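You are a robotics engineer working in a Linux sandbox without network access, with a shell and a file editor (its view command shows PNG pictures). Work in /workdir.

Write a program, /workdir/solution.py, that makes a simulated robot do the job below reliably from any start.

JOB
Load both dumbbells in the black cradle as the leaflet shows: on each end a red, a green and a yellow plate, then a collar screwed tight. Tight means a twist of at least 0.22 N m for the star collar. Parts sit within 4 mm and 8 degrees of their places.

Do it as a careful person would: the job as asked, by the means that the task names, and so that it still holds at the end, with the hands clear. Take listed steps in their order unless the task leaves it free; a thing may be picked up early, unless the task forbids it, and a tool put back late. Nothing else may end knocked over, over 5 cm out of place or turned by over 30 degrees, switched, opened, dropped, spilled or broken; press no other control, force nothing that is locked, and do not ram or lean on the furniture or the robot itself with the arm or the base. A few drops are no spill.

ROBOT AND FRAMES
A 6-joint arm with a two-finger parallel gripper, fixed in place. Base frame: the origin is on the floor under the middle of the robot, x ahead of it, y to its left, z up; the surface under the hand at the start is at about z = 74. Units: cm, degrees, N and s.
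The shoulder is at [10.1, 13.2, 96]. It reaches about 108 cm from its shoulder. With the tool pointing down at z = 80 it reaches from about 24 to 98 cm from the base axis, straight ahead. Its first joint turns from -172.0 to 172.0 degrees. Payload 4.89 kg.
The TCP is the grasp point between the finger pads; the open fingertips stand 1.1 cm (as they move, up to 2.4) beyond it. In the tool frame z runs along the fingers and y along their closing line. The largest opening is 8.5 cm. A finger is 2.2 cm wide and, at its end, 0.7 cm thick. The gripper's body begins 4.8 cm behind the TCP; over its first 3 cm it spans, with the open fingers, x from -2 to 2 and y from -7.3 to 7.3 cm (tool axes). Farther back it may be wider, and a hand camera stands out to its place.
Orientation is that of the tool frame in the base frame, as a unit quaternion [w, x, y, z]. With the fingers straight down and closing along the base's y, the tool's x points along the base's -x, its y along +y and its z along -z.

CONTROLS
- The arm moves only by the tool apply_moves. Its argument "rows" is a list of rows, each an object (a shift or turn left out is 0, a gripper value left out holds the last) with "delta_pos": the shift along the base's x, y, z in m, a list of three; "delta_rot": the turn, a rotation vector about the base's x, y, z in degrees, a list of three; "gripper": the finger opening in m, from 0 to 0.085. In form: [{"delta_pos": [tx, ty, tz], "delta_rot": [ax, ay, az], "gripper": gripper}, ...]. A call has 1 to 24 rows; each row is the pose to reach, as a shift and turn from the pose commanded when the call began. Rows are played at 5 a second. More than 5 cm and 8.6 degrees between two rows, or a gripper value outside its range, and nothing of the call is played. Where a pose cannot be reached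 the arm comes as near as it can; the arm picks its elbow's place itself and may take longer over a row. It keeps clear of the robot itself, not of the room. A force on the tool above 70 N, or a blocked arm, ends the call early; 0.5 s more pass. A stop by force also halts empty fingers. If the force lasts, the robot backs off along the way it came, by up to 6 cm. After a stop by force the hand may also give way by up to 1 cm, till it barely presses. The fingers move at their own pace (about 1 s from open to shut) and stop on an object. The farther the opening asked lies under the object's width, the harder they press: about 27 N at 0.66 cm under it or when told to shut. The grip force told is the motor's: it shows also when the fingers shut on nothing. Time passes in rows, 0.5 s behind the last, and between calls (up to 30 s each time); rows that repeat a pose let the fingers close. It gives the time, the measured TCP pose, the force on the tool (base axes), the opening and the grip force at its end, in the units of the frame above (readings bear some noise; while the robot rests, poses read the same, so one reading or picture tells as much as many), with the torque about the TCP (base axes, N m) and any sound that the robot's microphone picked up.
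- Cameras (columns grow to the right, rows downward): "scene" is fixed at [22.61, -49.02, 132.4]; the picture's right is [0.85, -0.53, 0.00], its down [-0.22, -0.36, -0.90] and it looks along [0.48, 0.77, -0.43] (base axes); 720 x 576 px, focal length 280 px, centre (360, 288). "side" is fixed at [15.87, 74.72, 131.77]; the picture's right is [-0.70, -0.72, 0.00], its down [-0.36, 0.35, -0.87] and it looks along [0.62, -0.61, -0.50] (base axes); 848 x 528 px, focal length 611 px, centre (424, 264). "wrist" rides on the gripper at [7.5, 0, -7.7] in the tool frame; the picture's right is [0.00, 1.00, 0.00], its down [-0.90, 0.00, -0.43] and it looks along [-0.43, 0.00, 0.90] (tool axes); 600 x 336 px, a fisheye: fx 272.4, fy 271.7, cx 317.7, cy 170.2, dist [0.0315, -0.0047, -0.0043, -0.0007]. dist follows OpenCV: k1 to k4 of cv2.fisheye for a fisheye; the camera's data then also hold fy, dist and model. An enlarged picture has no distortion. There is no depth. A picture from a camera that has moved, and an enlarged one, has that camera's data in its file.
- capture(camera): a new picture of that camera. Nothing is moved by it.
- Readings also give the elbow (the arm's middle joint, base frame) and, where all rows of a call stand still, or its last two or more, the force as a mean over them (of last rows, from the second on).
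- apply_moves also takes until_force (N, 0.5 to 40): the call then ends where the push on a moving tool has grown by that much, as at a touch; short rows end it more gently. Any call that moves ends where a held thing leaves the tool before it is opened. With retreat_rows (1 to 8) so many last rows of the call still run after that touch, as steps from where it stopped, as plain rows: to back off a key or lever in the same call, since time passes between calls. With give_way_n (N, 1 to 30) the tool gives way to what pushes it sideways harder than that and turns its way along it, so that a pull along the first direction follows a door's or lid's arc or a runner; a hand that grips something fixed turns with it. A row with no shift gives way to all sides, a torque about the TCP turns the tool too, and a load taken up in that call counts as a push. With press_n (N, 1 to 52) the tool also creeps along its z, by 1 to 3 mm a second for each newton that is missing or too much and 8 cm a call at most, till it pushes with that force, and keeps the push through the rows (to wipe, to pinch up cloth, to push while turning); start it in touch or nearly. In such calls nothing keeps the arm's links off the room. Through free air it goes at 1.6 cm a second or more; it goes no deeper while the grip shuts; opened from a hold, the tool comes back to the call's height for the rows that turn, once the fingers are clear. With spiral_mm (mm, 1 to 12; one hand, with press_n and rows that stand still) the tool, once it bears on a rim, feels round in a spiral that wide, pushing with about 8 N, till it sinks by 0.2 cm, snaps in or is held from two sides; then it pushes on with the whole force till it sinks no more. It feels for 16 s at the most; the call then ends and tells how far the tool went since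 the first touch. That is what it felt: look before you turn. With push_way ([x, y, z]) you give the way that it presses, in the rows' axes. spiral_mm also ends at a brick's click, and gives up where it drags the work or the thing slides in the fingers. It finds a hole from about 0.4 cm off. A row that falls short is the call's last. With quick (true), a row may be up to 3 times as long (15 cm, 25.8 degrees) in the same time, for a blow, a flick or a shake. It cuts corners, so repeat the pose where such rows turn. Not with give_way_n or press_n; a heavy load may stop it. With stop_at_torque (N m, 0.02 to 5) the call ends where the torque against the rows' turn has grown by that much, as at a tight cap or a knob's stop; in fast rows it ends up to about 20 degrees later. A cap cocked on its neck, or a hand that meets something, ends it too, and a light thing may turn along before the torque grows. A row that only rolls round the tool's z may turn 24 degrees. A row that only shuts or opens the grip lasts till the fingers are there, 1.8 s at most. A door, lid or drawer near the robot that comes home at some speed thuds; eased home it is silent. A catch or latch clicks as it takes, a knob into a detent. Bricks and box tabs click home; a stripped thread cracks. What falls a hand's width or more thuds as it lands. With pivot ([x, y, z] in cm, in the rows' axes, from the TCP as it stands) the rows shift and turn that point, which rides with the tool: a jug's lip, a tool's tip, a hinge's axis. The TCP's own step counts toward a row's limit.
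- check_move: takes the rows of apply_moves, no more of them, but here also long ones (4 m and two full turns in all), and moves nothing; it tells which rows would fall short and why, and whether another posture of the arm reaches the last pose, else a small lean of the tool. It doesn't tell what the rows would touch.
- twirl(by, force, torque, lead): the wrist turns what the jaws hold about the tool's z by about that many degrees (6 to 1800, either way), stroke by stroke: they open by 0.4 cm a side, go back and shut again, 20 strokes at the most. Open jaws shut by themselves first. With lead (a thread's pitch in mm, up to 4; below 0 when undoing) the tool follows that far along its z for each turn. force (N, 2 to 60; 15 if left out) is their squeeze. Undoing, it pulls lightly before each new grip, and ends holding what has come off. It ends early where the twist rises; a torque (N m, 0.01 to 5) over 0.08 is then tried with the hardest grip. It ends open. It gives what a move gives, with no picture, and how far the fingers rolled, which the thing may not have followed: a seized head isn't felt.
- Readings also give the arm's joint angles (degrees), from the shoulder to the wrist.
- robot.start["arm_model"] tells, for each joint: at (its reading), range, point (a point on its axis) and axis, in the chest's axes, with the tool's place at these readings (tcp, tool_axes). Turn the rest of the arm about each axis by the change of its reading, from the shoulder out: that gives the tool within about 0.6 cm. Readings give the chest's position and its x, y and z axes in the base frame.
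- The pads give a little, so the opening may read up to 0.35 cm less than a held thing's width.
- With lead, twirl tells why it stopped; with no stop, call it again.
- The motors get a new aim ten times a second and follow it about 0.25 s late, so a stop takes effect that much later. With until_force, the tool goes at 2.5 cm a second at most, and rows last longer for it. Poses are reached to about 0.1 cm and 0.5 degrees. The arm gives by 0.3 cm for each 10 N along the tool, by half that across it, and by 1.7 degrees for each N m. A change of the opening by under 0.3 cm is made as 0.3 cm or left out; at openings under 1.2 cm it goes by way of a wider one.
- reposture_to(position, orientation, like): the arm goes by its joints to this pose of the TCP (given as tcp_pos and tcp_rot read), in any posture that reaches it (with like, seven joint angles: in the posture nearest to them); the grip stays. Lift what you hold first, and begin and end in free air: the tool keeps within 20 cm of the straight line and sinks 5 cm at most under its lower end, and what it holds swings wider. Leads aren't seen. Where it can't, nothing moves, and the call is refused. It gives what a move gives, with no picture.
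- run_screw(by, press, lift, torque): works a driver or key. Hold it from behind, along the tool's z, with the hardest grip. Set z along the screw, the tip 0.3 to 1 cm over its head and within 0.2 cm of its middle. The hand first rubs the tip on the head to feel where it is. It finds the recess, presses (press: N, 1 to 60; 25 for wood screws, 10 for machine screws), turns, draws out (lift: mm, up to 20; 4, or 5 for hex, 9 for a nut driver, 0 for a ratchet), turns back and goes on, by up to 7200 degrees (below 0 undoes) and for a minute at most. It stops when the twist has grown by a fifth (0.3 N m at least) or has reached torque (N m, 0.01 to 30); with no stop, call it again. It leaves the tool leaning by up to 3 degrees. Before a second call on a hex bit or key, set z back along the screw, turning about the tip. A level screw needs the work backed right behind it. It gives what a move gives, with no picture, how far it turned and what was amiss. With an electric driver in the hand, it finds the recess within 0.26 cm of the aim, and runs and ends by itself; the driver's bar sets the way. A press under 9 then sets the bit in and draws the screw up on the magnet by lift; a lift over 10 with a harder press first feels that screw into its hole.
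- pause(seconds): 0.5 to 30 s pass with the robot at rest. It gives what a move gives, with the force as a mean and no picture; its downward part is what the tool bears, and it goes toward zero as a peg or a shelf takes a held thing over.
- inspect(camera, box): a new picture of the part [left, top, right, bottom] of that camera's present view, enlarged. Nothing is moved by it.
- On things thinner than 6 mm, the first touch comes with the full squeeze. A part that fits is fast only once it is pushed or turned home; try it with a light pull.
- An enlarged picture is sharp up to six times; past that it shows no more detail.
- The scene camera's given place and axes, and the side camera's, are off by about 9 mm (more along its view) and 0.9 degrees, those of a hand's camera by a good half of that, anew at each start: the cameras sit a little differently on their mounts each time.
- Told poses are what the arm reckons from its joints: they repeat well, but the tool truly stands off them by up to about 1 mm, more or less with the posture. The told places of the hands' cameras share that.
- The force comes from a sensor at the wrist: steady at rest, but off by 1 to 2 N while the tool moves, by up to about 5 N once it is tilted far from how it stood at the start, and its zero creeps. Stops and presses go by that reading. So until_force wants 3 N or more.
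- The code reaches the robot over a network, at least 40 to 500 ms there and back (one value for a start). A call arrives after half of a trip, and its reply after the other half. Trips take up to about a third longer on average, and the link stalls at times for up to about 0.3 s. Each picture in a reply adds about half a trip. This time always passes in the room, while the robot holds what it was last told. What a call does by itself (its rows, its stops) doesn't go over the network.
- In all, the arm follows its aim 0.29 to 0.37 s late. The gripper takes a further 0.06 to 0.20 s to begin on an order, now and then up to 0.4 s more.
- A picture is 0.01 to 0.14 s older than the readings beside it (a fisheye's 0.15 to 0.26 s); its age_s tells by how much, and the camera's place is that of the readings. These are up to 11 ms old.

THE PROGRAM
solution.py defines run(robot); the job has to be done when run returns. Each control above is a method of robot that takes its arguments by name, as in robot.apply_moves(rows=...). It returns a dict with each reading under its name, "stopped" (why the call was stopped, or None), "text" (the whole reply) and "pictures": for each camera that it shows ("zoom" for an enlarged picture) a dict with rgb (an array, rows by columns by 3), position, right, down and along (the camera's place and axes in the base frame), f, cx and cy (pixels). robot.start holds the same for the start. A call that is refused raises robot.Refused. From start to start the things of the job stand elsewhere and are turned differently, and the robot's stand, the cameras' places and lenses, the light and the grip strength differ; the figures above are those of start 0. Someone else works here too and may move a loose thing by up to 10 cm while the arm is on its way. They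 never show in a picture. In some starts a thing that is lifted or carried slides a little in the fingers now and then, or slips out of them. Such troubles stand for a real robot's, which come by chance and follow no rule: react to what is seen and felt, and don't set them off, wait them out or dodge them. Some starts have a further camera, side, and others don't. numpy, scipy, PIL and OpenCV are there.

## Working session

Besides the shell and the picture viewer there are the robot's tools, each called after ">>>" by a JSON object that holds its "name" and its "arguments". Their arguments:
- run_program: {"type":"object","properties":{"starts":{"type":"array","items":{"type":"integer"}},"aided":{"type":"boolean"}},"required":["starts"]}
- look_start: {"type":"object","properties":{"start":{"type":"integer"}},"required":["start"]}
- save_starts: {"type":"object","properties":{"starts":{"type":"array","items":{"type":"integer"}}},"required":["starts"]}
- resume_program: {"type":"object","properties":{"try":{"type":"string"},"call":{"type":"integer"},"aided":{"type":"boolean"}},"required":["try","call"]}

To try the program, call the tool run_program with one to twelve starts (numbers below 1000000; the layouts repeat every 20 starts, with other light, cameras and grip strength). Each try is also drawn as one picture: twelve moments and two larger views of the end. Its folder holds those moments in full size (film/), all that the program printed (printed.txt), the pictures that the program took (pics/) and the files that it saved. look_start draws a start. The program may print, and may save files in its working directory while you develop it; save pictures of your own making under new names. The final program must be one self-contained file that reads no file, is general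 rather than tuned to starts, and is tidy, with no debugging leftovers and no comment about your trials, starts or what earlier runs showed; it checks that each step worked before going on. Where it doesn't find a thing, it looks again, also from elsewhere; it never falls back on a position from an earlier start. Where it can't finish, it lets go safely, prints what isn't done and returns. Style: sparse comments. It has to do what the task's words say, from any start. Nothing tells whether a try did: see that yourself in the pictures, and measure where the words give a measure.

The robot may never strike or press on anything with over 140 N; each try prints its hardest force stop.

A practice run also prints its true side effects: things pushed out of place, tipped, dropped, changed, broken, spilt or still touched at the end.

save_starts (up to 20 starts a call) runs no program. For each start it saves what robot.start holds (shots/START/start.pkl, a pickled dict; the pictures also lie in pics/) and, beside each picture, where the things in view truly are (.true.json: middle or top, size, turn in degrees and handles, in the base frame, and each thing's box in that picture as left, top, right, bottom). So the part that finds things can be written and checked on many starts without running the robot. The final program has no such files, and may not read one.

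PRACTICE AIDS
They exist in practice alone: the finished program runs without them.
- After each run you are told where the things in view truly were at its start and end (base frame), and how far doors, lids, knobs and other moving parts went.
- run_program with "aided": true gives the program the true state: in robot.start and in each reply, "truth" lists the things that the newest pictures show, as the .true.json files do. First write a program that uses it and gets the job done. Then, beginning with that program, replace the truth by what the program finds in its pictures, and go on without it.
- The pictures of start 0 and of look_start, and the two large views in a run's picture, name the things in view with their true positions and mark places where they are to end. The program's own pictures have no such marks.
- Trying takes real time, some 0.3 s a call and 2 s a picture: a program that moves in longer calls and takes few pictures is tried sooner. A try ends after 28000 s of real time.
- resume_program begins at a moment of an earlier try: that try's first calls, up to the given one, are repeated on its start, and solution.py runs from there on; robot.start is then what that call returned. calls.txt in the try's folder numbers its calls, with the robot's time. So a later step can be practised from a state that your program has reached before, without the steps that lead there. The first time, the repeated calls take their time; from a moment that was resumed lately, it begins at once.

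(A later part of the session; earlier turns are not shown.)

>>> {"name": "run_program", "arguments": {"starts": [74,75,76,77,78,79,80,81,82,83,90,110]}}

```text
start 74: the program ran to its end; ended at 2273 s after 946 calls; force stops 0; side effects: none; picture: runs/034_start74/film.png
truly, at the start (base frame, cm): dumbbell bar middle [58.8, 21.9, 76.1], turned 160.0 degrees; large red plate middle [76.5, 34.1, 80.3], turned 0.0 degrees; medium green plate middle [76.5, 38.5, 79.6], turned 0.0 degrees; small yellow plate middle [76.5, 29.7, 78.6], turned 0.0 degrees; large red plate middle [76.5, 16.5, 80.3], turned 0.0 degrees; medium green plate middle [76.5, 25.3, 79.6], turned 0.0 degrees; small yellow plate middle [76.5, 20.9, 78.6], turned 0.0 degrees; dumbbell bar middle [52.6, -34.2, 76.1], turned 107.0 degrees; large red plate middle [76.5, -31.3, 80.3], turned 0.0 degrees; medium green plate middle [76.5, -26.9, 79.6], turned 0.0 degrees; small yellow plate middle [76.5, -22.5, 78.6], turned 0.0 degrees; large red plate middle [76.5, -35.7, 80.3], turned 0.0 degrees; medium green plate middle [76.5, -40.1, 79.6], turned 0.0 degrees; small yellow plate middle [76.5, -44.5, 78.6], turned 0.0 degrees; star collar middle [63.9, -29.9, 74.9], turned -49.0 degrees; star collar middle [88.5, -2.2, 74.9], turned -169.0 degrees
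truly, at the end (base frame, cm): dumbbell bar middle [62.0, -3.1, 84.5], turned -180.0 degrees; large red plate middle [61.9, 4.4, 84.5], turned 180.0 degrees; medium green plate middle [61.9, 5.7, 84.5], turned 180.0 degrees; small yellow plate middle [61.9, 6.9, 84.5], turned 180.0 degrees; large red plate middle [76.0, 4.4, 84.4], turned -180.0 degrees; medium green plate middle [76.0, 5.8, 84.4], turned -180.0 degrees; small yellow plate middle [76.0, 7.0, 84.4], turned 180.0 degrees; dumbbell bar middle [76.0, -3.1, 84.5], turned -180.0 degrees; large red plate middle [76.0, -10.6, 84.4], turned -180.0 degrees; medium green plate middle [76.0, -11.9, 84.4], turned -180.0 degrees; small yellow plate middle [76.0, -13.1, 84.4], turned -180.0 degrees; large red plate middle [61.9, -10.6, 84.5], turned 180.0 degrees; medium green plate middle [61.9, -12.0, 84.5], turned 180.0 degrees; small yellow plate middle [61.9, -13.2, 84.5], turned -180.0 degrees; star collar middle [76.0, -14.6, 84.5], turned -180.0 degrees; star collar middle [62.0, 8.4, 84.5], turned -180.0 degrees
Setback in mount_collar: stopped in row 5: the held thing left the tool; the commanded pose is now the measured one.
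Both dumbbells are loaded and their collars are tight.

start 75: the program ran to its end; ended at 1883 s after 860 calls; force stops 0; side effects: none; picture: runs/034_start75/film.png
truly, at the start (base frame, cm): dumbbell bar middle [62.7, 31.5, 76.1], turned 178.0 degrees; large red plate middle [86.5, 39.1, 80.3], turned 0.0 degrees; medium green plate middle [86.5, 43.5, 79.6], turned 0.0 degrees; small yellow plate middle [86.5, 34.7, 78.6], turned 0.0 degrees; large red plate middle [86.5, 21.5, 80.3], turned 0.0 degrees; medium green plate middle [86.5, 30.3, 79.6], turned 0.0 degrees; small yellow plate middle [86.5, 25.9, 78.6], turned 0.0 degrees; dumbbell bar middle [71.1, -28.9, 76.1], turned 79.0 degrees; large red plate middle [86.5, -26.3, 80.3], turned 0.0 degrees; medium green plate middle [86.5, -21.9, 79.6], turned 0.0 degrees; small yellow plate middle [86.5, -17.5, 78.6], turned 0.0 degrees; large red plate middle [86.5, -30.7, 80.3], turned 0.0 degrees; medium green plate middle [86.5, -35.1, 79.6], turned 0.0 degrees; small yellow plate middle [86.5, -39.5, 78.6], turned 0.0 degrees; star collar middle [75.4, -10.2, 74.9], turned -175.0 degrees; star collar middle [73.8, 17.8, 74.9], turned 6.0 degrees
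truly, at the end (base frame, cm): dumbbell bar middle [86.0, 1.9, 84.5], turned 0.0 degrees; large red plate middle [71.9, 9.4, 84.4], turned 0.0 degrees; medium green plate middle [72.0, 10.7, 84.4], turned -180.0 degrees; small yellow plate middle [72.0, 11.9, 84.4], turned 180.0 degrees; large red plate middle [86.0, 9.4, 84.4], turned 0.0 degrees; medium green plate middle [86.0, 10.8, 84.4], turned 0.0 degrees; small yellow plate middle [86.0, 12.0, 84.4], turned 0.0 degrees; dumbbell bar middle [72.0, 1.9, 84.5], turned 0.0 degrees; large red plate middle [85.9, -5.6, 84.5], turned 180.0 degrees; medium green plate middle [85.9, -6.9, 84.5], turned 0.0 degrees; small yellow plate middle [85.9, -8.1, 84.5], turned 0.0 degrees; large red plate middle [71.9, -5.6, 84.5], turned 180.0 degrees; medium green plate middle [71.9, -7.0, 84.5], turned 180.0 degrees; small yellow plate middle [71.9, -8.2, 84.5], turned 180.0 degrees; star collar middle [72.0, -9.6, 84.5], turned 0.0 degrees; star collar middle [72.0, 13.4, 84.5], turned -180.0 degrees
Both dumbbells are loaded and their collars are tight.

start 76: the program ran to its end; ended at 2395 s after 972 calls; force stops 0; side effects: none; picture: runs/034_start76/film.png
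truly, at the start (base frame, cm): dumbbell bar middle [57.4, 13.9, 76.1], turned -168.0 degrees; large red plate middle [81.5, 24.1, 80.3], turned 0.0 degrees; medium green plate middle [81.5, 28.5, 79.6], turned 0.0 degrees; small yellow plate middle [81.5, 19.7, 78.6], turned 0.0 degrees; large red plate middle [81.5, 6.5, 80.3], turned 0.0 degrees; medium green plate middle [81.5, 15.3, 79.6], turned 0.0 degrees; small yellow plate middle [81.5, 10.9, 78.6], turned 0.0 degrees; dumbbell bar middle [56.7, -42.5, 76.1], turned 85.0 degrees; large red plate middle [81.5, -41.3, 80.3], turned 0.0 degrees; medium green plate middle [81.5, -36.9, 79.6], turned 0.0 degrees; small yellow plate middle [81.5, -32.5, 78.6], turned 0.0 degrees; large red plate middle [81.5, -45.7, 80.3], turned 0.0 degrees; medium green plate middle [81.5, -50.1, 79.6], turned 0.0 degrees; small yellow plate middle [81.5, -54.5, 78.6], turned 0.0 degrees; star collar middle [68.1, -31.4, 74.9], turned 34.0 degrees; star collar middle [84.5, -0.8, 74.9], turned 72.0 degrees
truly, at the end (base frame, cm): dumbbell bar middle [81.0, -13.1, 84.5], turned 0.0 degrees; large red plate middle [67.0, -5.8, 84.4], turned 0.0 degrees; medium green plate middle [67.0, -4.5, 84.4], turned 0.0 degrees; small yellow plate middle [67.0, -3.3, 84.4], turned 0.0 degrees; large red plate middle [81.0, -5.6, 84.5], turned 0.0 degrees; medium green plate middle [81.0, -4.3, 84.5], turned 0.0 degrees; small yellow plate middle [81.0, -3.1, 84.5], turned 0.0 degrees; dumbbell bar middle [67.0, -13.3, 84.5], turned 0.0 degrees; large red plate middle [81.0, -20.6, 84.4], turned 0.0 degrees; medium green plate middle [81.0, -22.0, 84.4], turned 0.0 degrees; small yellow plate middle [80.9, -23.2, 84.4], turned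 0.0 degrees; large red plate middle [67.0, -20.8, 84.4], turned 0.0 degrees; medium green plate middle [67.0, -22.1, 84.4], turned 0.0 degrees; small yellow plate middle [67.0, -23.3, 84.4], turned 0.0 degrees; star collar middle [81.0, -24.6, 84.5], turned -180.0 degrees; star collar middle [67.0, -24.8, 84.5], turned 0.0 degrees
Setback in load_plate: stopped in row 5: the held thing left the tool; the commanded pose is now the measured one.
Setback in mount_collar: stopped in row 6: the held thing left the tool; the commanded pose is now the measured one.
Both dumbbells are loaded and their collars are tight.

start 77: the program ran to its end; ended at 2086 s after 907 calls; force stops 0; side effects: none; picture: runs/034_start77/film.png
truly, at the start (base frame, cm): dumbbell bar middle [55.6, 27.3, 76.1], turned 173.0 degrees; large red plate middle [76.5, 39.1, 80.3], turned 0.0 degrees; medium green plate middle [76.5, 43.5, 79.6], turned 0.0 degrees; small yellow plate middle [76.5, 34.7, 78.6], turned 0.0 degrees; large red plate middle [76.5, 21.5, 80.3], turned 0.0 degrees; medium green plate middle [76.5, 30.3, 79.6], turned 0.0 degrees; small yellow plate middle [76.5, 25.9, 78.6], turned 0.0 degrees; dumbbell bar middle [50.1, -18.5, 76.1], turned 90.0 degrees; large red plate middle [76.5, -26.3, 80.3], turned 0.0 degrees; medium green plate middle [76.5, -21.9, 79.6], turned 0.0 degrees; small yellow plate middle [76.5, -17.5, 78.6], turned 0.0 degrees; large red plate middle [76.5, -30.7, 80.3], turned 0.0 degrees; medium green plate middle [76.5, -35.1, 79.6], turned 0.0 degrees; small yellow plate middle [76.5, -39.5, 78.6], turned 0.0 degrees; star collar middle [77.1, -11.1, 74.9], turned -12.0 degrees; star collar middle [51.6, 5.3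, 74.9], turned 23.0 degrees
truly, at the end (base frame, cm): dumbbell bar middle [62.0, 1.9, 84.5], turned 180.0 degrees; large red plate middle [62.0, 9.4, 84.5], turned 180.0 degrees; medium green plate middle [62.0, 10.7, 84.5], turned 180.0 degrees; small yellow plate middle [62.0, 11.9, 84.5], turned 180.0 degrees; large red plate middle [76.0, 9.4, 84.4], turned 0.0 degrees; medium green plate middle [76.0, 10.7, 84.4], turned 0.0 degrees; small yellow plate middle [76.0, 11.9, 84.4], turned 0.0 degrees; dumbbell bar middle [76.0, 1.9, 84.5], turned 0.0 degrees; large red plate middle [75.9, -5.6, 84.5], turned 0.0 degrees; medium green plate middle [75.9, -7.0, 84.5], turned 0.0 degrees; small yellow plate middle [75.9, -8.2, 84.5], turned 0.0 degrees; large red plate middle [62.0, -5.6, 84.5], turned -180.0 degrees; medium green plate middle [62.0, -7.0, 84.5], turned -180.0 degrees; small yellow plate middle [62.0, -8.2, 84.5], turned -180.0 degrees; star collar middle [76.0, -9.6, 84.5], turned 0.0 degrees; star collar middle [62.0, 13.4, 84.5], turned 0.0 degrees
Both dumbbells are loaded and their collars are tight.

start 78: the program ran to its end; ended at 2051 s after 924 calls; force stops 0; side effects: none; picture: runs/034_start78/film.png
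truly, at the start (base frame, cm): dumbbell bar middle [65.1, 27.9, 76.1], turned 173.0 degrees; large red plate middle [86.5, 39.1, 80.3], turned 0.0 degrees; medium green plate middle [86.5, 43.5, 79.6], turned 0.0 degrees; small yellow plate middle [86.5, 34.7, 78.6], turned 0.0 degrees; large red plate middle [86.5, 21.5, 80.3], turned 0.0 degrees; medium green plate middle [86.5, 30.3, 79.6], turned 0.0 degrees; small yellow plate middle [86.5, 25.9, 78.6], turned 0.0 degrees; dumbbell bar middle [60.3, -27.8, 76.1], turned 96.0 degrees; large red plate middle [86.5, -26.3, 80.3], turned 0.0 degrees; medium green plate middle [86.5, -21.9, 79.6], turned 0.0 degrees; small yellow plate middle [86.5, -17.5, 78.6], turned 0.0 degrees; large red plate middle [86.5, -30.7, 80.3], turned 0.0 degrees; medium green plate middle [86.5, -35.1, 79.6], turned 0.0 degrees; small yellow plate middle [86.5, -39.5, 78.6], turned 0.0 degrees; star collar middle [75.8, -18.4, 74.9], turned -11.0 degrees; star collar middle [83.0, 14.5, 74.9], turned -151.0 degrees
truly, at the end (base frame, cm): dumbbell bar middle [72.0, 1.9, 84.5], turned 180.0 degrees; large red plate middle [72.0, 9.4, 84.4], turned 0.0 degrees; medium green plate middle [72.0, 10.7, 84.4], turned 0.0 degrees; small yellow plate middle [72.0, 11.9, 84.4], turned 180.0 degrees; large red plate middle [86.0, 9.2, 84.4], turned 0.0 degrees; medium green plate middle [86.0, 10.5, 84.4], turned 0.0 degrees; small yellow plate middle [86.0, 11.7, 84.4], turned 0.0 degrees; dumbbell bar middle [86.0, 1.7, 84.5], turned 0.0 degrees; large red plate middle [86.0, -5.8, 84.4], turned 0.0 degrees; medium green plate middle [85.9, -7.1, 84.4], turned 0.0 degrees; small yellow plate middle [86.0, -8.3, 84.4], turned 0.0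 degrees; large red plate middle [71.9, -5.6, 84.5], turned 180.0 degrees; medium green plate middle [71.9, -7.0, 84.5], turned 180.0 degrees; small yellow plate middle [71.9, -8.2, 84.5], turned -180.0 degrees; star collar middle [72.0, -9.6, 84.5], turned 180.0 degrees; star collar middle [86.0, -9.8, 84.5], turned 180.0 degrees
Setback in bring_out_collar: a collar has been moved.
Setback in lay_bar: stopped in row 6: the held thing left the tool; the commanded pose is now the measured one.
Both dumbbells are loaded and their collars are tight.

start 79: the program ran to its end; ended at 2221 s after 1070 calls; force stops 0; side effects: none; picture: runs/034_start79/film.png
truly, at the start (base frame, cm): dumbbell bar middle [66.3, 35.6, 76.1], turned 179.0 degrees; large red plate middle [86.5, 44.1, 80.3], turned 0.0 degrees; medium green plate middle [86.5, 48.5, 79.6], turned 0.0 degrees; small yellow plate middle [86.5, 39.7, 78.6], turned 0.0 degrees; large red plate middle [86.5, 26.5, 80.3], turned 0.0 degrees; medium green plate middle [86.5, 35.3, 79.6], turned 0.0 degrees; small yellow plate middle [86.5, 30.9, 78.6], turned 0.0 degrees; dumbbell bar middle [63.4, -14.5, 76.1], turned 74.0 degrees; large red plate middle [86.5, -21.3, 80.3], turned 0.0 degrees; medium green plate middle [86.5, -16.9, 79.6], turned 0.0 degrees; small yellow plate middle [86.5, -12.5, 78.6], turned 0.0 degrees; large red plate middle [86.5, -25.7, 80.3], turned 0.0 degrees; medium green plate middle [86.5, -30.1, 79.6], turned 0.0 degrees; small yellow plate middle [86.5, -34.5, 78.6], turned 0.0 degrees; star collar middle [90.4, -5.8, 74.9], turned 49.0 degrees; star collar middle [60.8, 17.5, 74.9], turned -10.0 degrees
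truly, at the end (base frame, cm): dumbbell bar middle [86.0, 6.7, 84.5], turned 0.0 degrees; large red plate middle [72.0, 14.4, 84.5], turned 0.0 degrees; medium green plate middle [72.0, 15.7, 84.4], turned 0.0 degrees; small yellow plate middle [72.0, 16.9, 84.4], turned 0.0 degrees; large red plate middle [86.0, 14.2, 84.4], turned 0.0 degrees; medium green plate middle [86.0, 15.5, 84.4], turned 0.0 degrees; small yellow plate middle [86.0, 16.7, 84.4], turned 0.0 degrees; dumbbell bar middle [72.0, 6.9, 84.5], turned 0.0 degrees; large red plate middle [86.0, -0.8, 84.4], turned -180.0 degrees; medium green plate middle [86.0, -2.1, 84.4], turned 0.0 degrees; small yellow plate middle [86.0, -3.3, 84.4], turned 0.0 degrees; large red plate middle [71.9, -0.6, 84.5], turned 0.0 degrees; medium green plate middle [71.9, -2.0, 84.5], turned 0.0 degrees; small yellow plate middle [71.9, -3.2, 84.5], turned 0.0 degrees; star collar middle [72.0, 18.4, 84.5], turned -180.0 degrees; star collar middle [72.0, -4.6, 84.5], turned 180.0 degrees
Setback in settle: a red plate is not on its bar.
Both dumbbells are loaded and their collars are tight.

start 80: the program ran to its end; ended at 2405 s after 948 calls; force stops 0; side effects: none; picture: runs/034_start80/film.png
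truly, at the start (base frame, cm): dumbbell bar middle [60.5, 36.4, 76.1], turned -173.0 degrees; large red plate middle [86.5, 44.1, 80.3], turned 0.0 degrees; medium green plate middle [86.5, 48.5, 79.6], turned 0.0 degrees; small yellow plate middle [86.5, 39.7, 78.6], turned 0.0 degrees; large red plate middle [86.5, 26.5, 80.3], turned 0.0 degrees; medium green plate middle [86.5, 35.3, 79.6], turned 0.0 degrees; small yellow plate middle [86.5, 30.9, 78.6], turned 0.0 degrees; dumbbell bar middle [70.7, -17.1, 76.1], turned 81.0 degrees; large red plate middle [86.5, -21.3, 80.3], turned 0.0 degrees; medium green plate middle [86.5, -16.9, 79.6], turned 0.0 degrees; small yellow plate middle [86.5, -12.5, 78.6], turned 0.0 degrees; large red plate middle [86.5, -25.7, 80.3], turned 0.0 degrees; medium green plate middle [86.5, -30.1, 79.6], turned 0.0 degrees; small yellow plate middle [86.5, -34.5, 78.6], turned 0.0 degrees; star collar middle [92.3, -1.7, 74.9], turned 178.0 degrees; star collar middle [67.2, 16.0, 74.9], turned 65.0 degrees
truly, at the end (base frame, cm): dumbbell bar middle [72.0, 6.7, 84.5], turned 0.0 degrees; large red plate middle [72.0, 14.2, 84.4], turned 0.0 degrees; medium green plate middle [72.0, 15.5, 84.4], turned 0.0 degrees; small yellow plate middle [72.0, 16.7, 84.4], turned 0.0 degrees; large red plate middle [86.0, 14.4, 84.4], turned 0.0 degrees; medium green plate middle [86.0, 15.8, 84.4], turned 0.0 degrees; small yellow plate middle [86.0, 17.0, 84.4], turned 0.0 degrees; dumbbell bar middle [86.0, 6.9, 84.5], turned 0.0 degrees; large red plate middle [86.0, -0.6, 84.4], turned 0.0 degrees; medium green plate middle [86.0, -1.9, 84.4], turned 0.0 degrees; small yellow plate middle [86.0, -3.1, 84.4], turned 0.0 degrees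; large red plate middle [71.9, -0.8, 84.4], turned 0.0 degrees; medium green plate middle [72.0, -2.1, 84.4], turned 0.0 degrees; small yellow plate middle [71.9, -3.3, 84.4], turned 0.0 degrees; star collar middle [72.0, 18.2, 84.5], turned -180.0 degrees; star collar middle [72.0, -4.8, 84.5], turned 0.0 degrees
Both dumbbells are loaded and their collars are tight.

start 81: the program ran to its end; ended at 1998 s after 928 calls; force stops 0; side effects: none; picture: runs/034_start81/film.png
truly, at the start (base frame, cm): dumbbell bar middle [57.3, 17.6, 76.1], turned -177.0 degrees; large red plate middle [81.5, 29.1, 80.3], turned 0.0 degrees; medium green plate middle [81.5, 33.5, 79.6], turned 0.0 degrees; small yellow plate middle [81.5, 24.7, 78.6], turned 0.0 degrees; large red plate middle [81.5, 11.5, 80.3], turned 0.0 degrees; medium green plate middle [81.5, 20.3, 79.6], turned 0.0 degrees; small yellow plate middle [81.5, 15.9, 78.6], turned 0.0 degrees; dumbbell bar middle [68.3, -31.6, 76.1], turned 100.0 degrees; large red plate middle [81.5, -36.3, 80.3], turned 0.0 degrees; medium green plate middle [81.5, -31.9, 79.6], turned 0.0 degrees; small yellow plate middle [81.5, -27.5, 78.6], turned 0.0 degrees; large red plate middle [81.5, -40.7, 80.3], turned 0.0 degrees; medium green plate middle [81.5, -45.1, 79.6], turned 0.0 degrees; small yellow plate middle [81.5, -49.5, 78.6], turned 0.0 degrees; star collar middle [56.3, -7.7, 74.9], turned 145.0 degrees; star collar middle [76.9, 5.0, 74.9], turned -80.0 degrees
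truly, at the end (base frame, cm): dumbbell bar middle [67.0, -8.3, 84.5], turned 0.0 degrees; large red plate middle [67.0, -0.8, 84.4], turned 0.0 degrees; medium green plate middle [67.0, 0.5, 84.4], turned 0.0 degrees; small yellow plate middle [67.0, 1.7, 84.4], turned 0.0 degrees; large red plate middle [81.0, -0.6, 84.4], turned 0.0 degrees; medium green plate middle [81.0, 0.8, 84.4], turned 0.0 degrees; small yellow plate middle [81.0, 2.0, 84.4], turned 0.0 degrees; dumbbell bar middle [81.0, -8.1, 84.5], turned 0.0 degrees; large red plate middle [80.9, -15.6, 84.4], turned 0.0 degrees; medium green plate middle [81.0, -16.9, 84.4], turned 0.0 degrees; small yellow plate middle [81.0, -18.1, 84.4], turned 0.0 degrees; large red plate middle [66.9, -15.8, 84.5], turned 0.0 degrees; medium green plate middle [66.9, -17.1, 84.5], turned 0.0 degrees; small yellow plate middle [66.9, -18.3, 84.5], turned 0.0 degrees; star collar middle [67.0, 3.2, 84.5], turned 180.0 degrees; star collar middle [81.0, -19.6, 84.5], turned 0.0 degrees
Both dumbbells are loaded and their collars are tight.

start 82: the program ran to its end; ended at 1943 s after 922 calls; force stops 0; side effects: none; picture: runs/034_start82/film.png
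truly, at the start (base frame, cm): dumbbell bar middle [51.6, 11.1, 76.1], turned 170.0 degrees; large red plate middle [76.5, 29.1, 80.3], turned 0.0 degrees; medium green plate middle [76.5, 33.5, 79.6], turned 0.0 degrees; small yellow plate middle [76.5, 24.7, 78.6], turned 0.0 degrees; large red plate middle [76.5, 11.5, 80.3], turned 0.0 degrees; medium green plate middle [76.5, 20.3, 79.6], turned 0.0 degrees; small yellow plate middle [76.5, 15.9, 78.6], turned 0.0 degrees; dumbbell bar middle [54.5, -40.5, 76.1], turned 98.0 degrees; large red plate middle [76.5, -36.3, 80.3], turned 0.0 degrees; medium green plate middle [76.5, -31.9, 79.6], turned 0.0 degrees; small yellow plate middle [76.5, -27.5, 78.6], turned 0.0 degrees; large red plate middle [76.5, -40.7, 80.3], turned 0.0 degrees; medium green plate middle [76.5, -45.1, 79.6], turned 0.0 degrees; small yellow plate middle [76.5, -49.5, 78.6], turned 0.0 degrees; star collar middle [80.8, -18.8, 74.9], turned 83.0 degrees; star collar middle [66.1, 5.9, 74.9], turned 104.0 degrees
truly, at the end (base frame, cm): dumbbell bar middle [76.0, -8.3, 84.5], turned 180.0 degrees; large red plate middle [62.0, -0.7, 84.4], turned 0.0 degrees; medium green plate middle [62.0, 0.7, 84.4], turned 0.0 degrees; small yellow plate middle [62.0, 1.9, 84.4], turned 0.0 degrees; large red plate middle [76.0, -0.8, 84.4], turned 180.0 degrees; medium green plate middle [76.0, 0.5, 84.4], turned 180.0 degrees; small yellow plate middle [76.0, 1.7, 84.4], turned 180.0 degrees; dumbbell bar middle [62.0, -8.2, 84.5], turned 0.0 degrees; large red plate middle [75.9, -15.8, 84.4], turned 180.0 degrees; medium green plate middle [75.9, -17.1, 84.4], turned 180.0 degrees; small yellow plate middle [76.0, -18.3, 84.4], turned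 180.0 degrees; large red plate middle [62.0, -15.7, 84.4], turned 0.0 degrees; medium green plate middle [62.0, -17.0, 84.4], turned 0.0 degrees; small yellow plate middle [62.0, -18.2, 84.4], turned 0.0 degrees; star collar middle [76.0, -19.8, 84.5], turned 0.0 degrees; star collar middle [76.0, 3.2, 84.5], turned 180.0 degrees
Both dumbbells are loaded and their collars are tight.

start 83: the program ran to its end; ended at 1996 s after 845 calls; force stops 0; side effects: none; picture: runs/034_start83/film.png
truly, at the start (base frame, cm): dumbbell bar middle [57.7, 27.5, 76.1], turned -177.0 degrees; large red plate middle [76.5, 34.1, 80.3], turned 0.0 degrees; medium green plate middle [76.5, 38.5, 79.6], turned 0.0 degrees; small yellow plate middle [76.5, 29.7, 78.6], turned 0.0 degrees; large red plate middle [76.5, 16.5, 80.3], turned 0.0 degrees; medium green plate middle [76.5, 25.3, 79.6], turned 0.0 degrees; small yellow plate middle [76.5, 20.9, 78.6], turned 0.0 degrees; dumbbell bar middle [55.4, -34.8, 76.1], turned 113.0 degrees; large red plate middle [76.5, -31.3, 80.3], turned 0.0 degrees; medium green plate middle [76.5, -26.9, 79.6], turned 0.0 degrees; small yellow plate middle [76.5, -22.5, 78.6], turned 0.0 degrees; large red plate middle [76.5, -35.7, 80.3], turned 0.0 degrees; medium green plate middle [76.5, -40.1, 79.6], turned 0.0 degrees; small yellow plate middle [76.5, -44.5, 78.6], turned 0.0 degrees; star collar middle [76.0, -14.8, 74.9], turned -154.0 degrees; star collar middle [65.7, 31.3, 74.9], turned 15.0 degrees
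truly, at the end (base frame, cm): dumbbell bar middle [76.0, -2.9, 84.5], turned 180.0 degrees; large red plate middle [62.0, 4.6, 84.4], turned -180.0 degrees; medium green plate middle [62.0, 5.9, 84.4], turned -180.0 degrees; small yellow plate middle [62.0, 7.1, 84.4], turned 0.0 degrees; large red plate middle [75.9, 4.6, 84.4], turned 180.0 degrees; medium green plate middle [75.9, 6.0, 84.4], turned 180.0 degrees; small yellow plate middle [75.9, 7.2, 84.5], turned 180.0 degrees; dumbbell bar middle [62.0, -2.9, 84.5], turned -180.0 degrees; large red plate middle [75.9, -10.4, 84.5], turned 180.0 degrees; medium green plate middle [75.9, -11.7, 84.5], turned 180.0 degrees; small yellow plate middle [75.9, -12.9, 84.5], turned 180.0 degrees; large red plate middle [61.9, -10.4, 84.4], turned 180.0 degrees; medium green plate middle [61.9, -11.8, 84.4], turned 180.0 degrees; small yellow plate middle [61.9, -13.0, 84.4], turned 180.0 degrees; star collar middle [62.0, -14.4, 84.5], turned 180.0 degrees; star collar middle [76.0, 8.6, 84.5], turned 180.0 degrees
Both dumbbells are loaded and their collars are tight.

start 90: the program ran to its end; ended at 2103 s after 945 calls; force stops 0; side effects: none; picture: runs/034_start90/film.png
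truly, at the start (base frame, cm): dumbbell bar middle [63.7, -29.7, 76.1], turned 131.0 degrees; large red plate middle [81.7, -33.5, 80.3], turned 0.0 degrees; medium green plate middle [84.9, -30.4, 79.6], turned 0.0 degrees; small yellow plate middle [78.6, -36.6, 78.6], turned 0.0 degrees; large red plate middle [69.3, -46.0, 80.3], turned 0.0 degrees; medium green plate middle [75.5, -39.7, 79.6], turned 0.0 degrees; small yellow plate middle [72.4, -42.9, 78.6], turned 0.0 degrees; dumbbell bar middle [24.4, -69.7, 76.1], turned 65.0 degrees; large red plate middle [35.5, -79.8, 80.3], turned 0.0 degrees; medium green plate middle [38.6, -76.7, 79.6], turned 0.0 degrees; small yellow plate middle [41.7, -73.5, 78.6], turned 0.0 degrees; large red plate middle [32.4, -82.9, 80.3], turned 0.0 degrees; medium green plate middle [29.3, -86.0, 79.6], turned 0.0 degrees; small yellow plate middle [26.2, -89.1, 78.6], turned 0.0 degrees; star collar middle [34.5, -53.0, 74.9], turned -91.0 degrees; star collar middle [69.6, -58.5, 74.9], turned -107.0 degrees
truly, at the end (base frame, cm): dumbbell bar middle [45.2, -49.6, 84.5], turned 135.0 degrees; large red plate middle [50.4, -44.2, 84.5], turned 135.0 degrees; medium green plate middle [51.4, -43.2, 84.5], turned 135.0 degrees; small yellow plate middle [52.3, -42.4, 84.5], turned 135.0 degrees; large red plate middle [60.3, -54.1, 84.5], turned 135.0 degrees; medium green plate middle [61.3, -53.1, 84.5], turned 135.0 degrees; small yellow plate middle [62.1, -52.3, 84.5], turned 135.0 degrees; dumbbell bar middle [55.1, -59.5, 84.5], turned 135.0 degrees; large red plate middle [49.7, -64.7, 84.5], turned 135.0 degrees; medium green plate middle [48.8, -65.7, 84.5], turned 135.0 degrees; small yellow plate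 middle [47.9, -66.5, 84.5], turned 135.0 degrees; large red plate middle [39.9, -54.8, 84.6], turned 135.0 degrees; medium green plate middle [38.9, -55.8, 84.6], turned 135.0 degrees; small yellow plate middle [38.1, -56.6, 84.5], turned 135.0 degrees; star collar middle [53.3, -41.4, 84.5], turned 135.0 degrees; star collar middle [37.1, -57.7, 84.5], turned -45.0 degrees
Setback in bring_out_collar: a collar has been moved.
Both dumbbells are loaded and their collars are tight.

start 110: the program ran to its end; ended at 2475 s after 1058 calls; force stops 0; side effects: none; picture: runs/034_start110/film.png
truly, at the start (base frame, cm): dumbbell bar middle [63.7, -29.7, 76.1], turned 131.0 degrees; large red plate middle [81.8, -33.5, 80.3], turned 0.0 degrees; medium green plate middle [84.9, -30.4, 79.6], turned 0.0 degrees; small yellow plate middle [78.6, -36.6, 78.6], turned 0.0 degrees; large red plate middle [69.3, -45.9, 80.3], turned 0.0 degrees; medium green plate middle [75.5, -39.7, 79.6], turned 0.0 degrees; small yellow plate middle [72.4, -42.8, 78.6], turned 0.0 degrees; dumbbell bar middle [24.4, -69.7, 76.1], turned 65.0 degrees; large red plate middle [35.5, -79.7, 80.3], turned 0.0 degrees; medium green plate middle [38.6, -76.6, 79.6], turned 0.0 degrees; small yellow plate middle [41.7, -73.5, 78.6], turned 0.0 degrees; large red plate middle [32.4, -82.9, 80.3], turned 0.0 degrees; medium green plate middle [29.3, -86.0, 79.6], turned 0.0 degrees; small yellow plate middle [26.2, -89.1, 78.6], turned 0.0 degrees; star collar middle [34.5, -52.9, 74.9], turned -91.0 degrees; star collar middle [69.7, -58.4, 74.9], turned -107.0 degrees
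truly, at the end (base frame, cm): dumbbell bar middle [45.2, -49.6, 84.5], turned 135.0 degrees; large red plate middle [50.5, -44.2, 84.4], turned 135.0 degrees; medium green plate middle [51.4, -43.3, 84.4], turned 135.0 degrees; small yellow plate middle [52.3, -42.4, 84.4], turned 135.0 degrees; large red plate middle [60.4, -54.1, 84.5], turned 135.0 degrees; medium green plate middle [61.3, -53.1, 84.5], turned 135.0 degrees; small yellow plate middle [62.2, -52.3, 84.5], turned 135.0 degrees; dumbbell bar middle [55.1, -59.4, 84.5], turned 135.0 degrees; large red plate middle [49.8, -64.7, 84.5], turned 135.0 degrees; medium green plate middle [48.8, -65.7, 84.5], turned 135.0 degrees; small yellow plate middle [48.0, -66.5, 84.5], turned 135.0 degrees; large red plate middle [39.8, -54.8, 84.5], turned 135.0 degrees; medium green plate middle [38.9, -55.8, 84.5], turned 135.0 degrees; small yellow plate middle [38.0, -56.6, 84.5], turned 135.0 degrees; star collar middle [53.3, -41.4, 84.5], turned -45.0 degrees; star collar middle [37.1, -57.7, 84.5], turned -45.0 degrees
Setback in bring_out_collar: stopped in row 5: the held thing left the tool; the commanded pose is now the measured one.
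Setback in bring_out_collar: stopped in row 5: the held thing left the tool; the commanded pose is now the measured one.
Setback in bring_out_collar: stopped in row 7: the held thing left the tool; the commanded pose is now the measured one.
Setback in load_plate: stopped in row 6: the held thing left the tool; the commanded pose is now the measured one.
Setback in load_plate: stopped in row 5: the held thing left the tool; the commanded pose is now the measured one.
Both dumbbells are loaded and their collars are tight.
```

```bash
cd /workdir && for s in 76 78 80 82; do echo == $s; grep -v "shot\| stack" runs/034_start$s/log.txt | sed -n '/check_dumbbell/,$p' | cut -c1-90 | head -42; done | awk '{$1="";$2="";print}' | head -120;  echo; grep -v "shot\|cradled\|racks" runs/034_start79/log.txt | grep -B22 -A22 "TROUBLE a red" | cut -c1-130
```

```text
 
  STEP check_dumbbell (7.00)
  length 7.00 21.24 -0.25
  touched (7.00 -1) 11.50 12.59 [0.26 -2.55 -0.71]
  shove 0.25 [0.00 0.00 0.00]
  shove 0.23 [1.64 -4.25 -0.90]
  shove 0.22 [0.81 -7.65 -1.50]
  shove 0.20 [3.07 -11.72 -2.50]
  shove 0.19 [3.30 -16.38 -3.05]
  shove 0.17 [2.61 -19.73 -3.30]
  shove 0.15 [3.19 -24.73 -3.79]
  shove 0.09 [4.72 -27.36 -4.30]
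  shove 0.07 [2.51 -28.04 -4.29]
  shove 0.05 [3.91 -30.15 -4.58]
  length 7.00 21.24 -0.12
  STEP check_dumbbell (-7.00)
  length -7.00 21.19 -0.28
  touched (-7.00 -1) 11.50 12.64 [1.37 -2.35 -0.66]
  shove 0.28 [0.00 0.00 0.00]
  shove 0.27 [-1.12 -3.08 -0.62]
  shove 0.25 [-0.88 -8.15 -1.94]
  shove 0.23 [1.32 -13.16 -3.34]
  shove 0.21 [0.62 -16.92 -4.13]
  shove 0.19 [0.84 -22.26 -5.24]
  shove 0.16 [0.72 -27.22 -6.46]
  shove 0.12 [1.19 -29.56 -5.03]
  shove -0.39 [1.99 -20.16 -5.65]
  length -7.00 21.25 0.31
  touched (-7.00 1) 11.50 12.80 [-1.47 2.48 -0.50]
  shove 0.31 [0.00 0.00 0.00]
  shove 0.28 [0.34 5.33 -0.36]
  shove 0.27 [2.27 9.46 -1.07]
  shove 0.24 [2.70 14.89 -1.24]
  shove 0.22 [0.96 19.60 -0.99]
  shove 0.20 [2.13 23.22 -1.28]
  shove 0.18 [2.74 28.82 -1.44]
  shove 0.15 [1.05 33.80 -1.31]
  shove -0.37 [2.24 25.85 -1.54]
  length -7.00 21.20 -0.32
  END
 
  STEP check_dumbbell (7.00)
  length 7.00 21.23 -0.28
  touched (7.00 -1) 11.50 12.63 [-0.52 -1.43 2.81]
  shove 0.28 [0.00 0.00 0.00]
  shove 0.26 [-0.80 -3.99 -0.56]
  shove 0.25 [-1.25 -8.06 -1.23]
  shove 0.24 [-1.50 -10.75 -1.66]
  shove 0.23 [1.17 -15.50 -2.60]
  shove 0.21 [1.33 -19.67 -3.15]
  shove 0.19 [0.93 -23.91 -3.60]
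  shove 0.18 [0.28 -27.67 -2.14]
  shove 0.16 [-0.05 -29.94 -2.26]
  shove -0.37 [1.64 -26.09 -1.87]
  length 7.00 21.20 0.32
  touched (7.00 1) 11.50 12.79 [3.61 7.23 -1.94]
  shove 0.32 [0.00 0.00 0.00]
  shove 0.30 [-1.14 3.86 -0.07]
  shove 0.29 [-1.00 6.64 -0.14]
  shove 0.27 [0.51 10.95 -0.42]
  shove 0.26 [2.07 15.16 -0.86]
  shove 0.24 [0.53 19.25 -1.01]
  shove 0.22 [1.38 23.63 -1.55]
  shove 0.18 [2.31 27.85 -2.37]
  shove -0.36 [2.23 26.86 -2.77]
  length 7.00 21.27 -0.30
  STEP check_dumbbell (-7.00)
  length -7.00 21.27 -0.20
  touched (-7.00 -1) 11.50 12.57 [-0.25 -1.36 2.77]
  shove 0.20 [0.00 0.00 0.00]
  shove 0.19 [-0.31 -2.47 -0.36]
  shove 0.17 [2.07 -7.37 -1.35]
  shove 0.14 [1.69 -11.84 -2.00]
  shove 0.13 [1.41 -14.32 -2.42]
  shove 0.12 [1.15 -16.62 -2.73]
  shove 0.10 [1.06 -18.94 -3.02]
  shove 0.09 [1.01 -21.27 -3.34]
  shove 0.08 [0.86 -23.59 -3.62]
  shove 0.06 [0.68 -25.90 -3.98]
  length -7.00 21.20 -0.12
  END
 
  STEP check_dumbbell (7.00)
  length 7.00 21.19 -0.26
  touched (7.00 -1) 11.50 12.68 [-0.45 -3.21 -2.07]
  shove 0.26 [0.00 0.00 0.00]
  shove 0.25 [-1.97 -3.58 -0.20]
  shove 0.23 [-1.60 -8.38 -0.66]
  shove 0.22 [-1.07 -11.69 0.65]
  shove 0.20 [-1.04 -16.14 0.24]
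  shove 0.18 [0.01 -19.42 -0.25]
  shove 0.14 [-0.02 -23.71 -0.55]
  shove 0.12 [-1.19 -25.91 -0.65]
  shove 0.10 [0.31 -28.89 -0.90]
  shove 0.09 [-0.83 -30.53 -0.90]
  length 7.00 21.22 -0.16
  touched (7.00 -1) 11.50 12.59 [-0.31 -2.75 -2.10]
  shove 0.16 [0.00 0.00 0.00]
  shove 0.15 [-1.09 -1.90 -0.07]
  shove 0.14 [0.11 -4.75 -0.55]
  shove 0.13 [1.60 -7.67 -1.11]
  shove 0.12 [0.20 -9.66 -1.32]
  shove 0.10 [1.46 -12.54 -1.79]
  shove 0.09 [0.03 -14.47 -1.94]
  shove 0.08 [1.36 -17.44 -2.32]
  shove 0.07 [0.21 -18.98 -2.42]
  shove 0.06 [0.03 -19.37 -2.48]
  length 7.00 21.23 -0.10
  STEP check_dumbbell (-7.00)
  length -7.00 21.22 -0.25
  touched (-7.00 -1) 11.50 12.66 [-2.44 -2.39 -1.55]
  shove 0.25 [0.00 0.00 0.00]
  shove 0.23 [-0.10 -4.78 -0.62]
  shove 0.21 [0.95 -8.78 -1.46]
  shove 0.21 [1.12 -13.82 -2.24]
  shove 0.19 [2.21 -17.27 -2.98]
  shove 0.17 [2.00 -22.39 -3.68]
  shove 0.15 [0.59 -24.69 -3.96]
  shove 0.13 [1.47 -27.74 -4.50]
  shove 0.10 [1.95 -30.68 -2.92]

 178  302.4 stack 7.00 1 red [7.03 7.16 10.40] 0.69
 178  302.4 stack 7.00 1 green [6.99 5.87 10.40] 0.01
 178  302.4 stack -7.00 1 red [-7.00 7.17 10.40] 0.86
 178  302.4 stack -7.00 1 green [-7.00 6.04 10.40] 0.00
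 178  302.4 STEP load_plate (red (7.00 -1))
 178  302.4 plate plan [7.50 -28.25 6.35] (0.50 12)
 180  306.3 racked [7.50 -28.25 6.35] [7.48 -28.29 6.35] [0.16 0.00 -0.04] 0.92
 184  314.4 take 1.39 [0.57 0.75 1.62]
 188  321.0 plate in hand [-0.07 -0.18 -0.05] 0.93
 193  331.1 feel_in [0.00 0.00 0.00] 1.84 1.45 [0.04 0.16 7.17]
 194  336.4 home 0.63 6.93 [0.42 -1.03 1.11]
 196  340.3 STEP load_plate (red (-7.00 -1))
 196  340.3 plate plan [7.50 -32.75 6.35] (0.50 12)
 198  343.1 racked [7.50 -32.75 6.35] [7.50 -32.72 6.35] [0.22 0.00 -0.03] 0.98
 202  351.0 take 1.39 [1.25 1.44 1.41]
 206  358.4 plate in hand [0.00 -0.19 -0.09] 0.91
 209  365.8 feel_in [0.00 0.00 0.00] 1.91 1.45 [0.24 -0.16 0.14]
 212  373.5 home 7.80 7.45 [-1.02 -8.48 -6.32]
 215  378.6 STEP settle (red -1)
 218  381.6 stack 7.00 -1 red [7.00 -13.90 10.40] 0.00
 218  381.6 stack -7.00 -1 red [-7.02 -7.78 10.40] 0.92
 218  381.6 stack -7.00 -1 green [-7.00 -6.01 10.40] 0.01
 218  381.6 TROUBLE a red plate is not on its bar
 222  387.0 stack 7.00 1 red [7.04 7.17 10.40] 0.71
 222  387.0 stack 7.00 1 green [7.00 11.65 10.40] 0.02
 222  387.0 stack -7.00 1 red [-6.99 7.22 10.40] 0.87
 222  387.0 stack -7.00 1 green [-7.00 5.99 10.40] 0.01
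 224  389.8 stack 7.00 -1 red [7.00 -13.89 10.40] 0.01
 224  389.8 stack -7.00 -1 red [-7.04 -7.74 10.40] 0.92
 224  389.8 stack -7.00 -1 green [-7.00 -6.19 10.40] 0.01
 232  402.3 stray? red 0.76 [13.50 -23.00 6.00]
 238  418.6 examined red [12.98 -19.90 5.41] [0.79 0.33 0.51] 0.93
 238  418.6 stock () ((0.80 [-12.94 -39.36 0.90] 1.72) (0.79 [-5.04 16.69 0.90] -29.72) (0.71 [-18.26 10.46 0.90] -11.34) (0.64 [-
 238  418.6 STEP load_plate (red (7.00 -1))
 241  418.6 pinch [9.45 -16.12 8.49] (107.05 [-0.55 0.30 0.00]) [3.41 0.00 4.96] True
 246  429.9 plate again [12.98 -19.90 5.41] [13.12 -19.79 5.47] 0.88
 250  437.6 take 1.39 [-0.21 -2.22 1.70]
 251  440.5 plate plan None (0.50 12)
 258  451.4 plate in hand [0.25 -0.20 0.01] 0.98
 263  460.1 feel_in [0.00 0.00 0.00] 1.02 1.45 [-3.20 -4.08 0.94]
 268  468.7 feel_in [-0.10 0.00 0.03] 1.11 1.45 [-1.13 -5.14 0.95]
 275  481.2 feel_in [-0.17 0.00 0.09] 1.89 1.45 [-0.89 -1.36 0.80]
 279  490.2 home 9.37 7.46 [0.67 -10.45 -5.93]
 282  495.7 STEP settle (red -1)
 285  498.7 stack 7.00 -1 red [7.03 -7.75 10.40] 0.88
```

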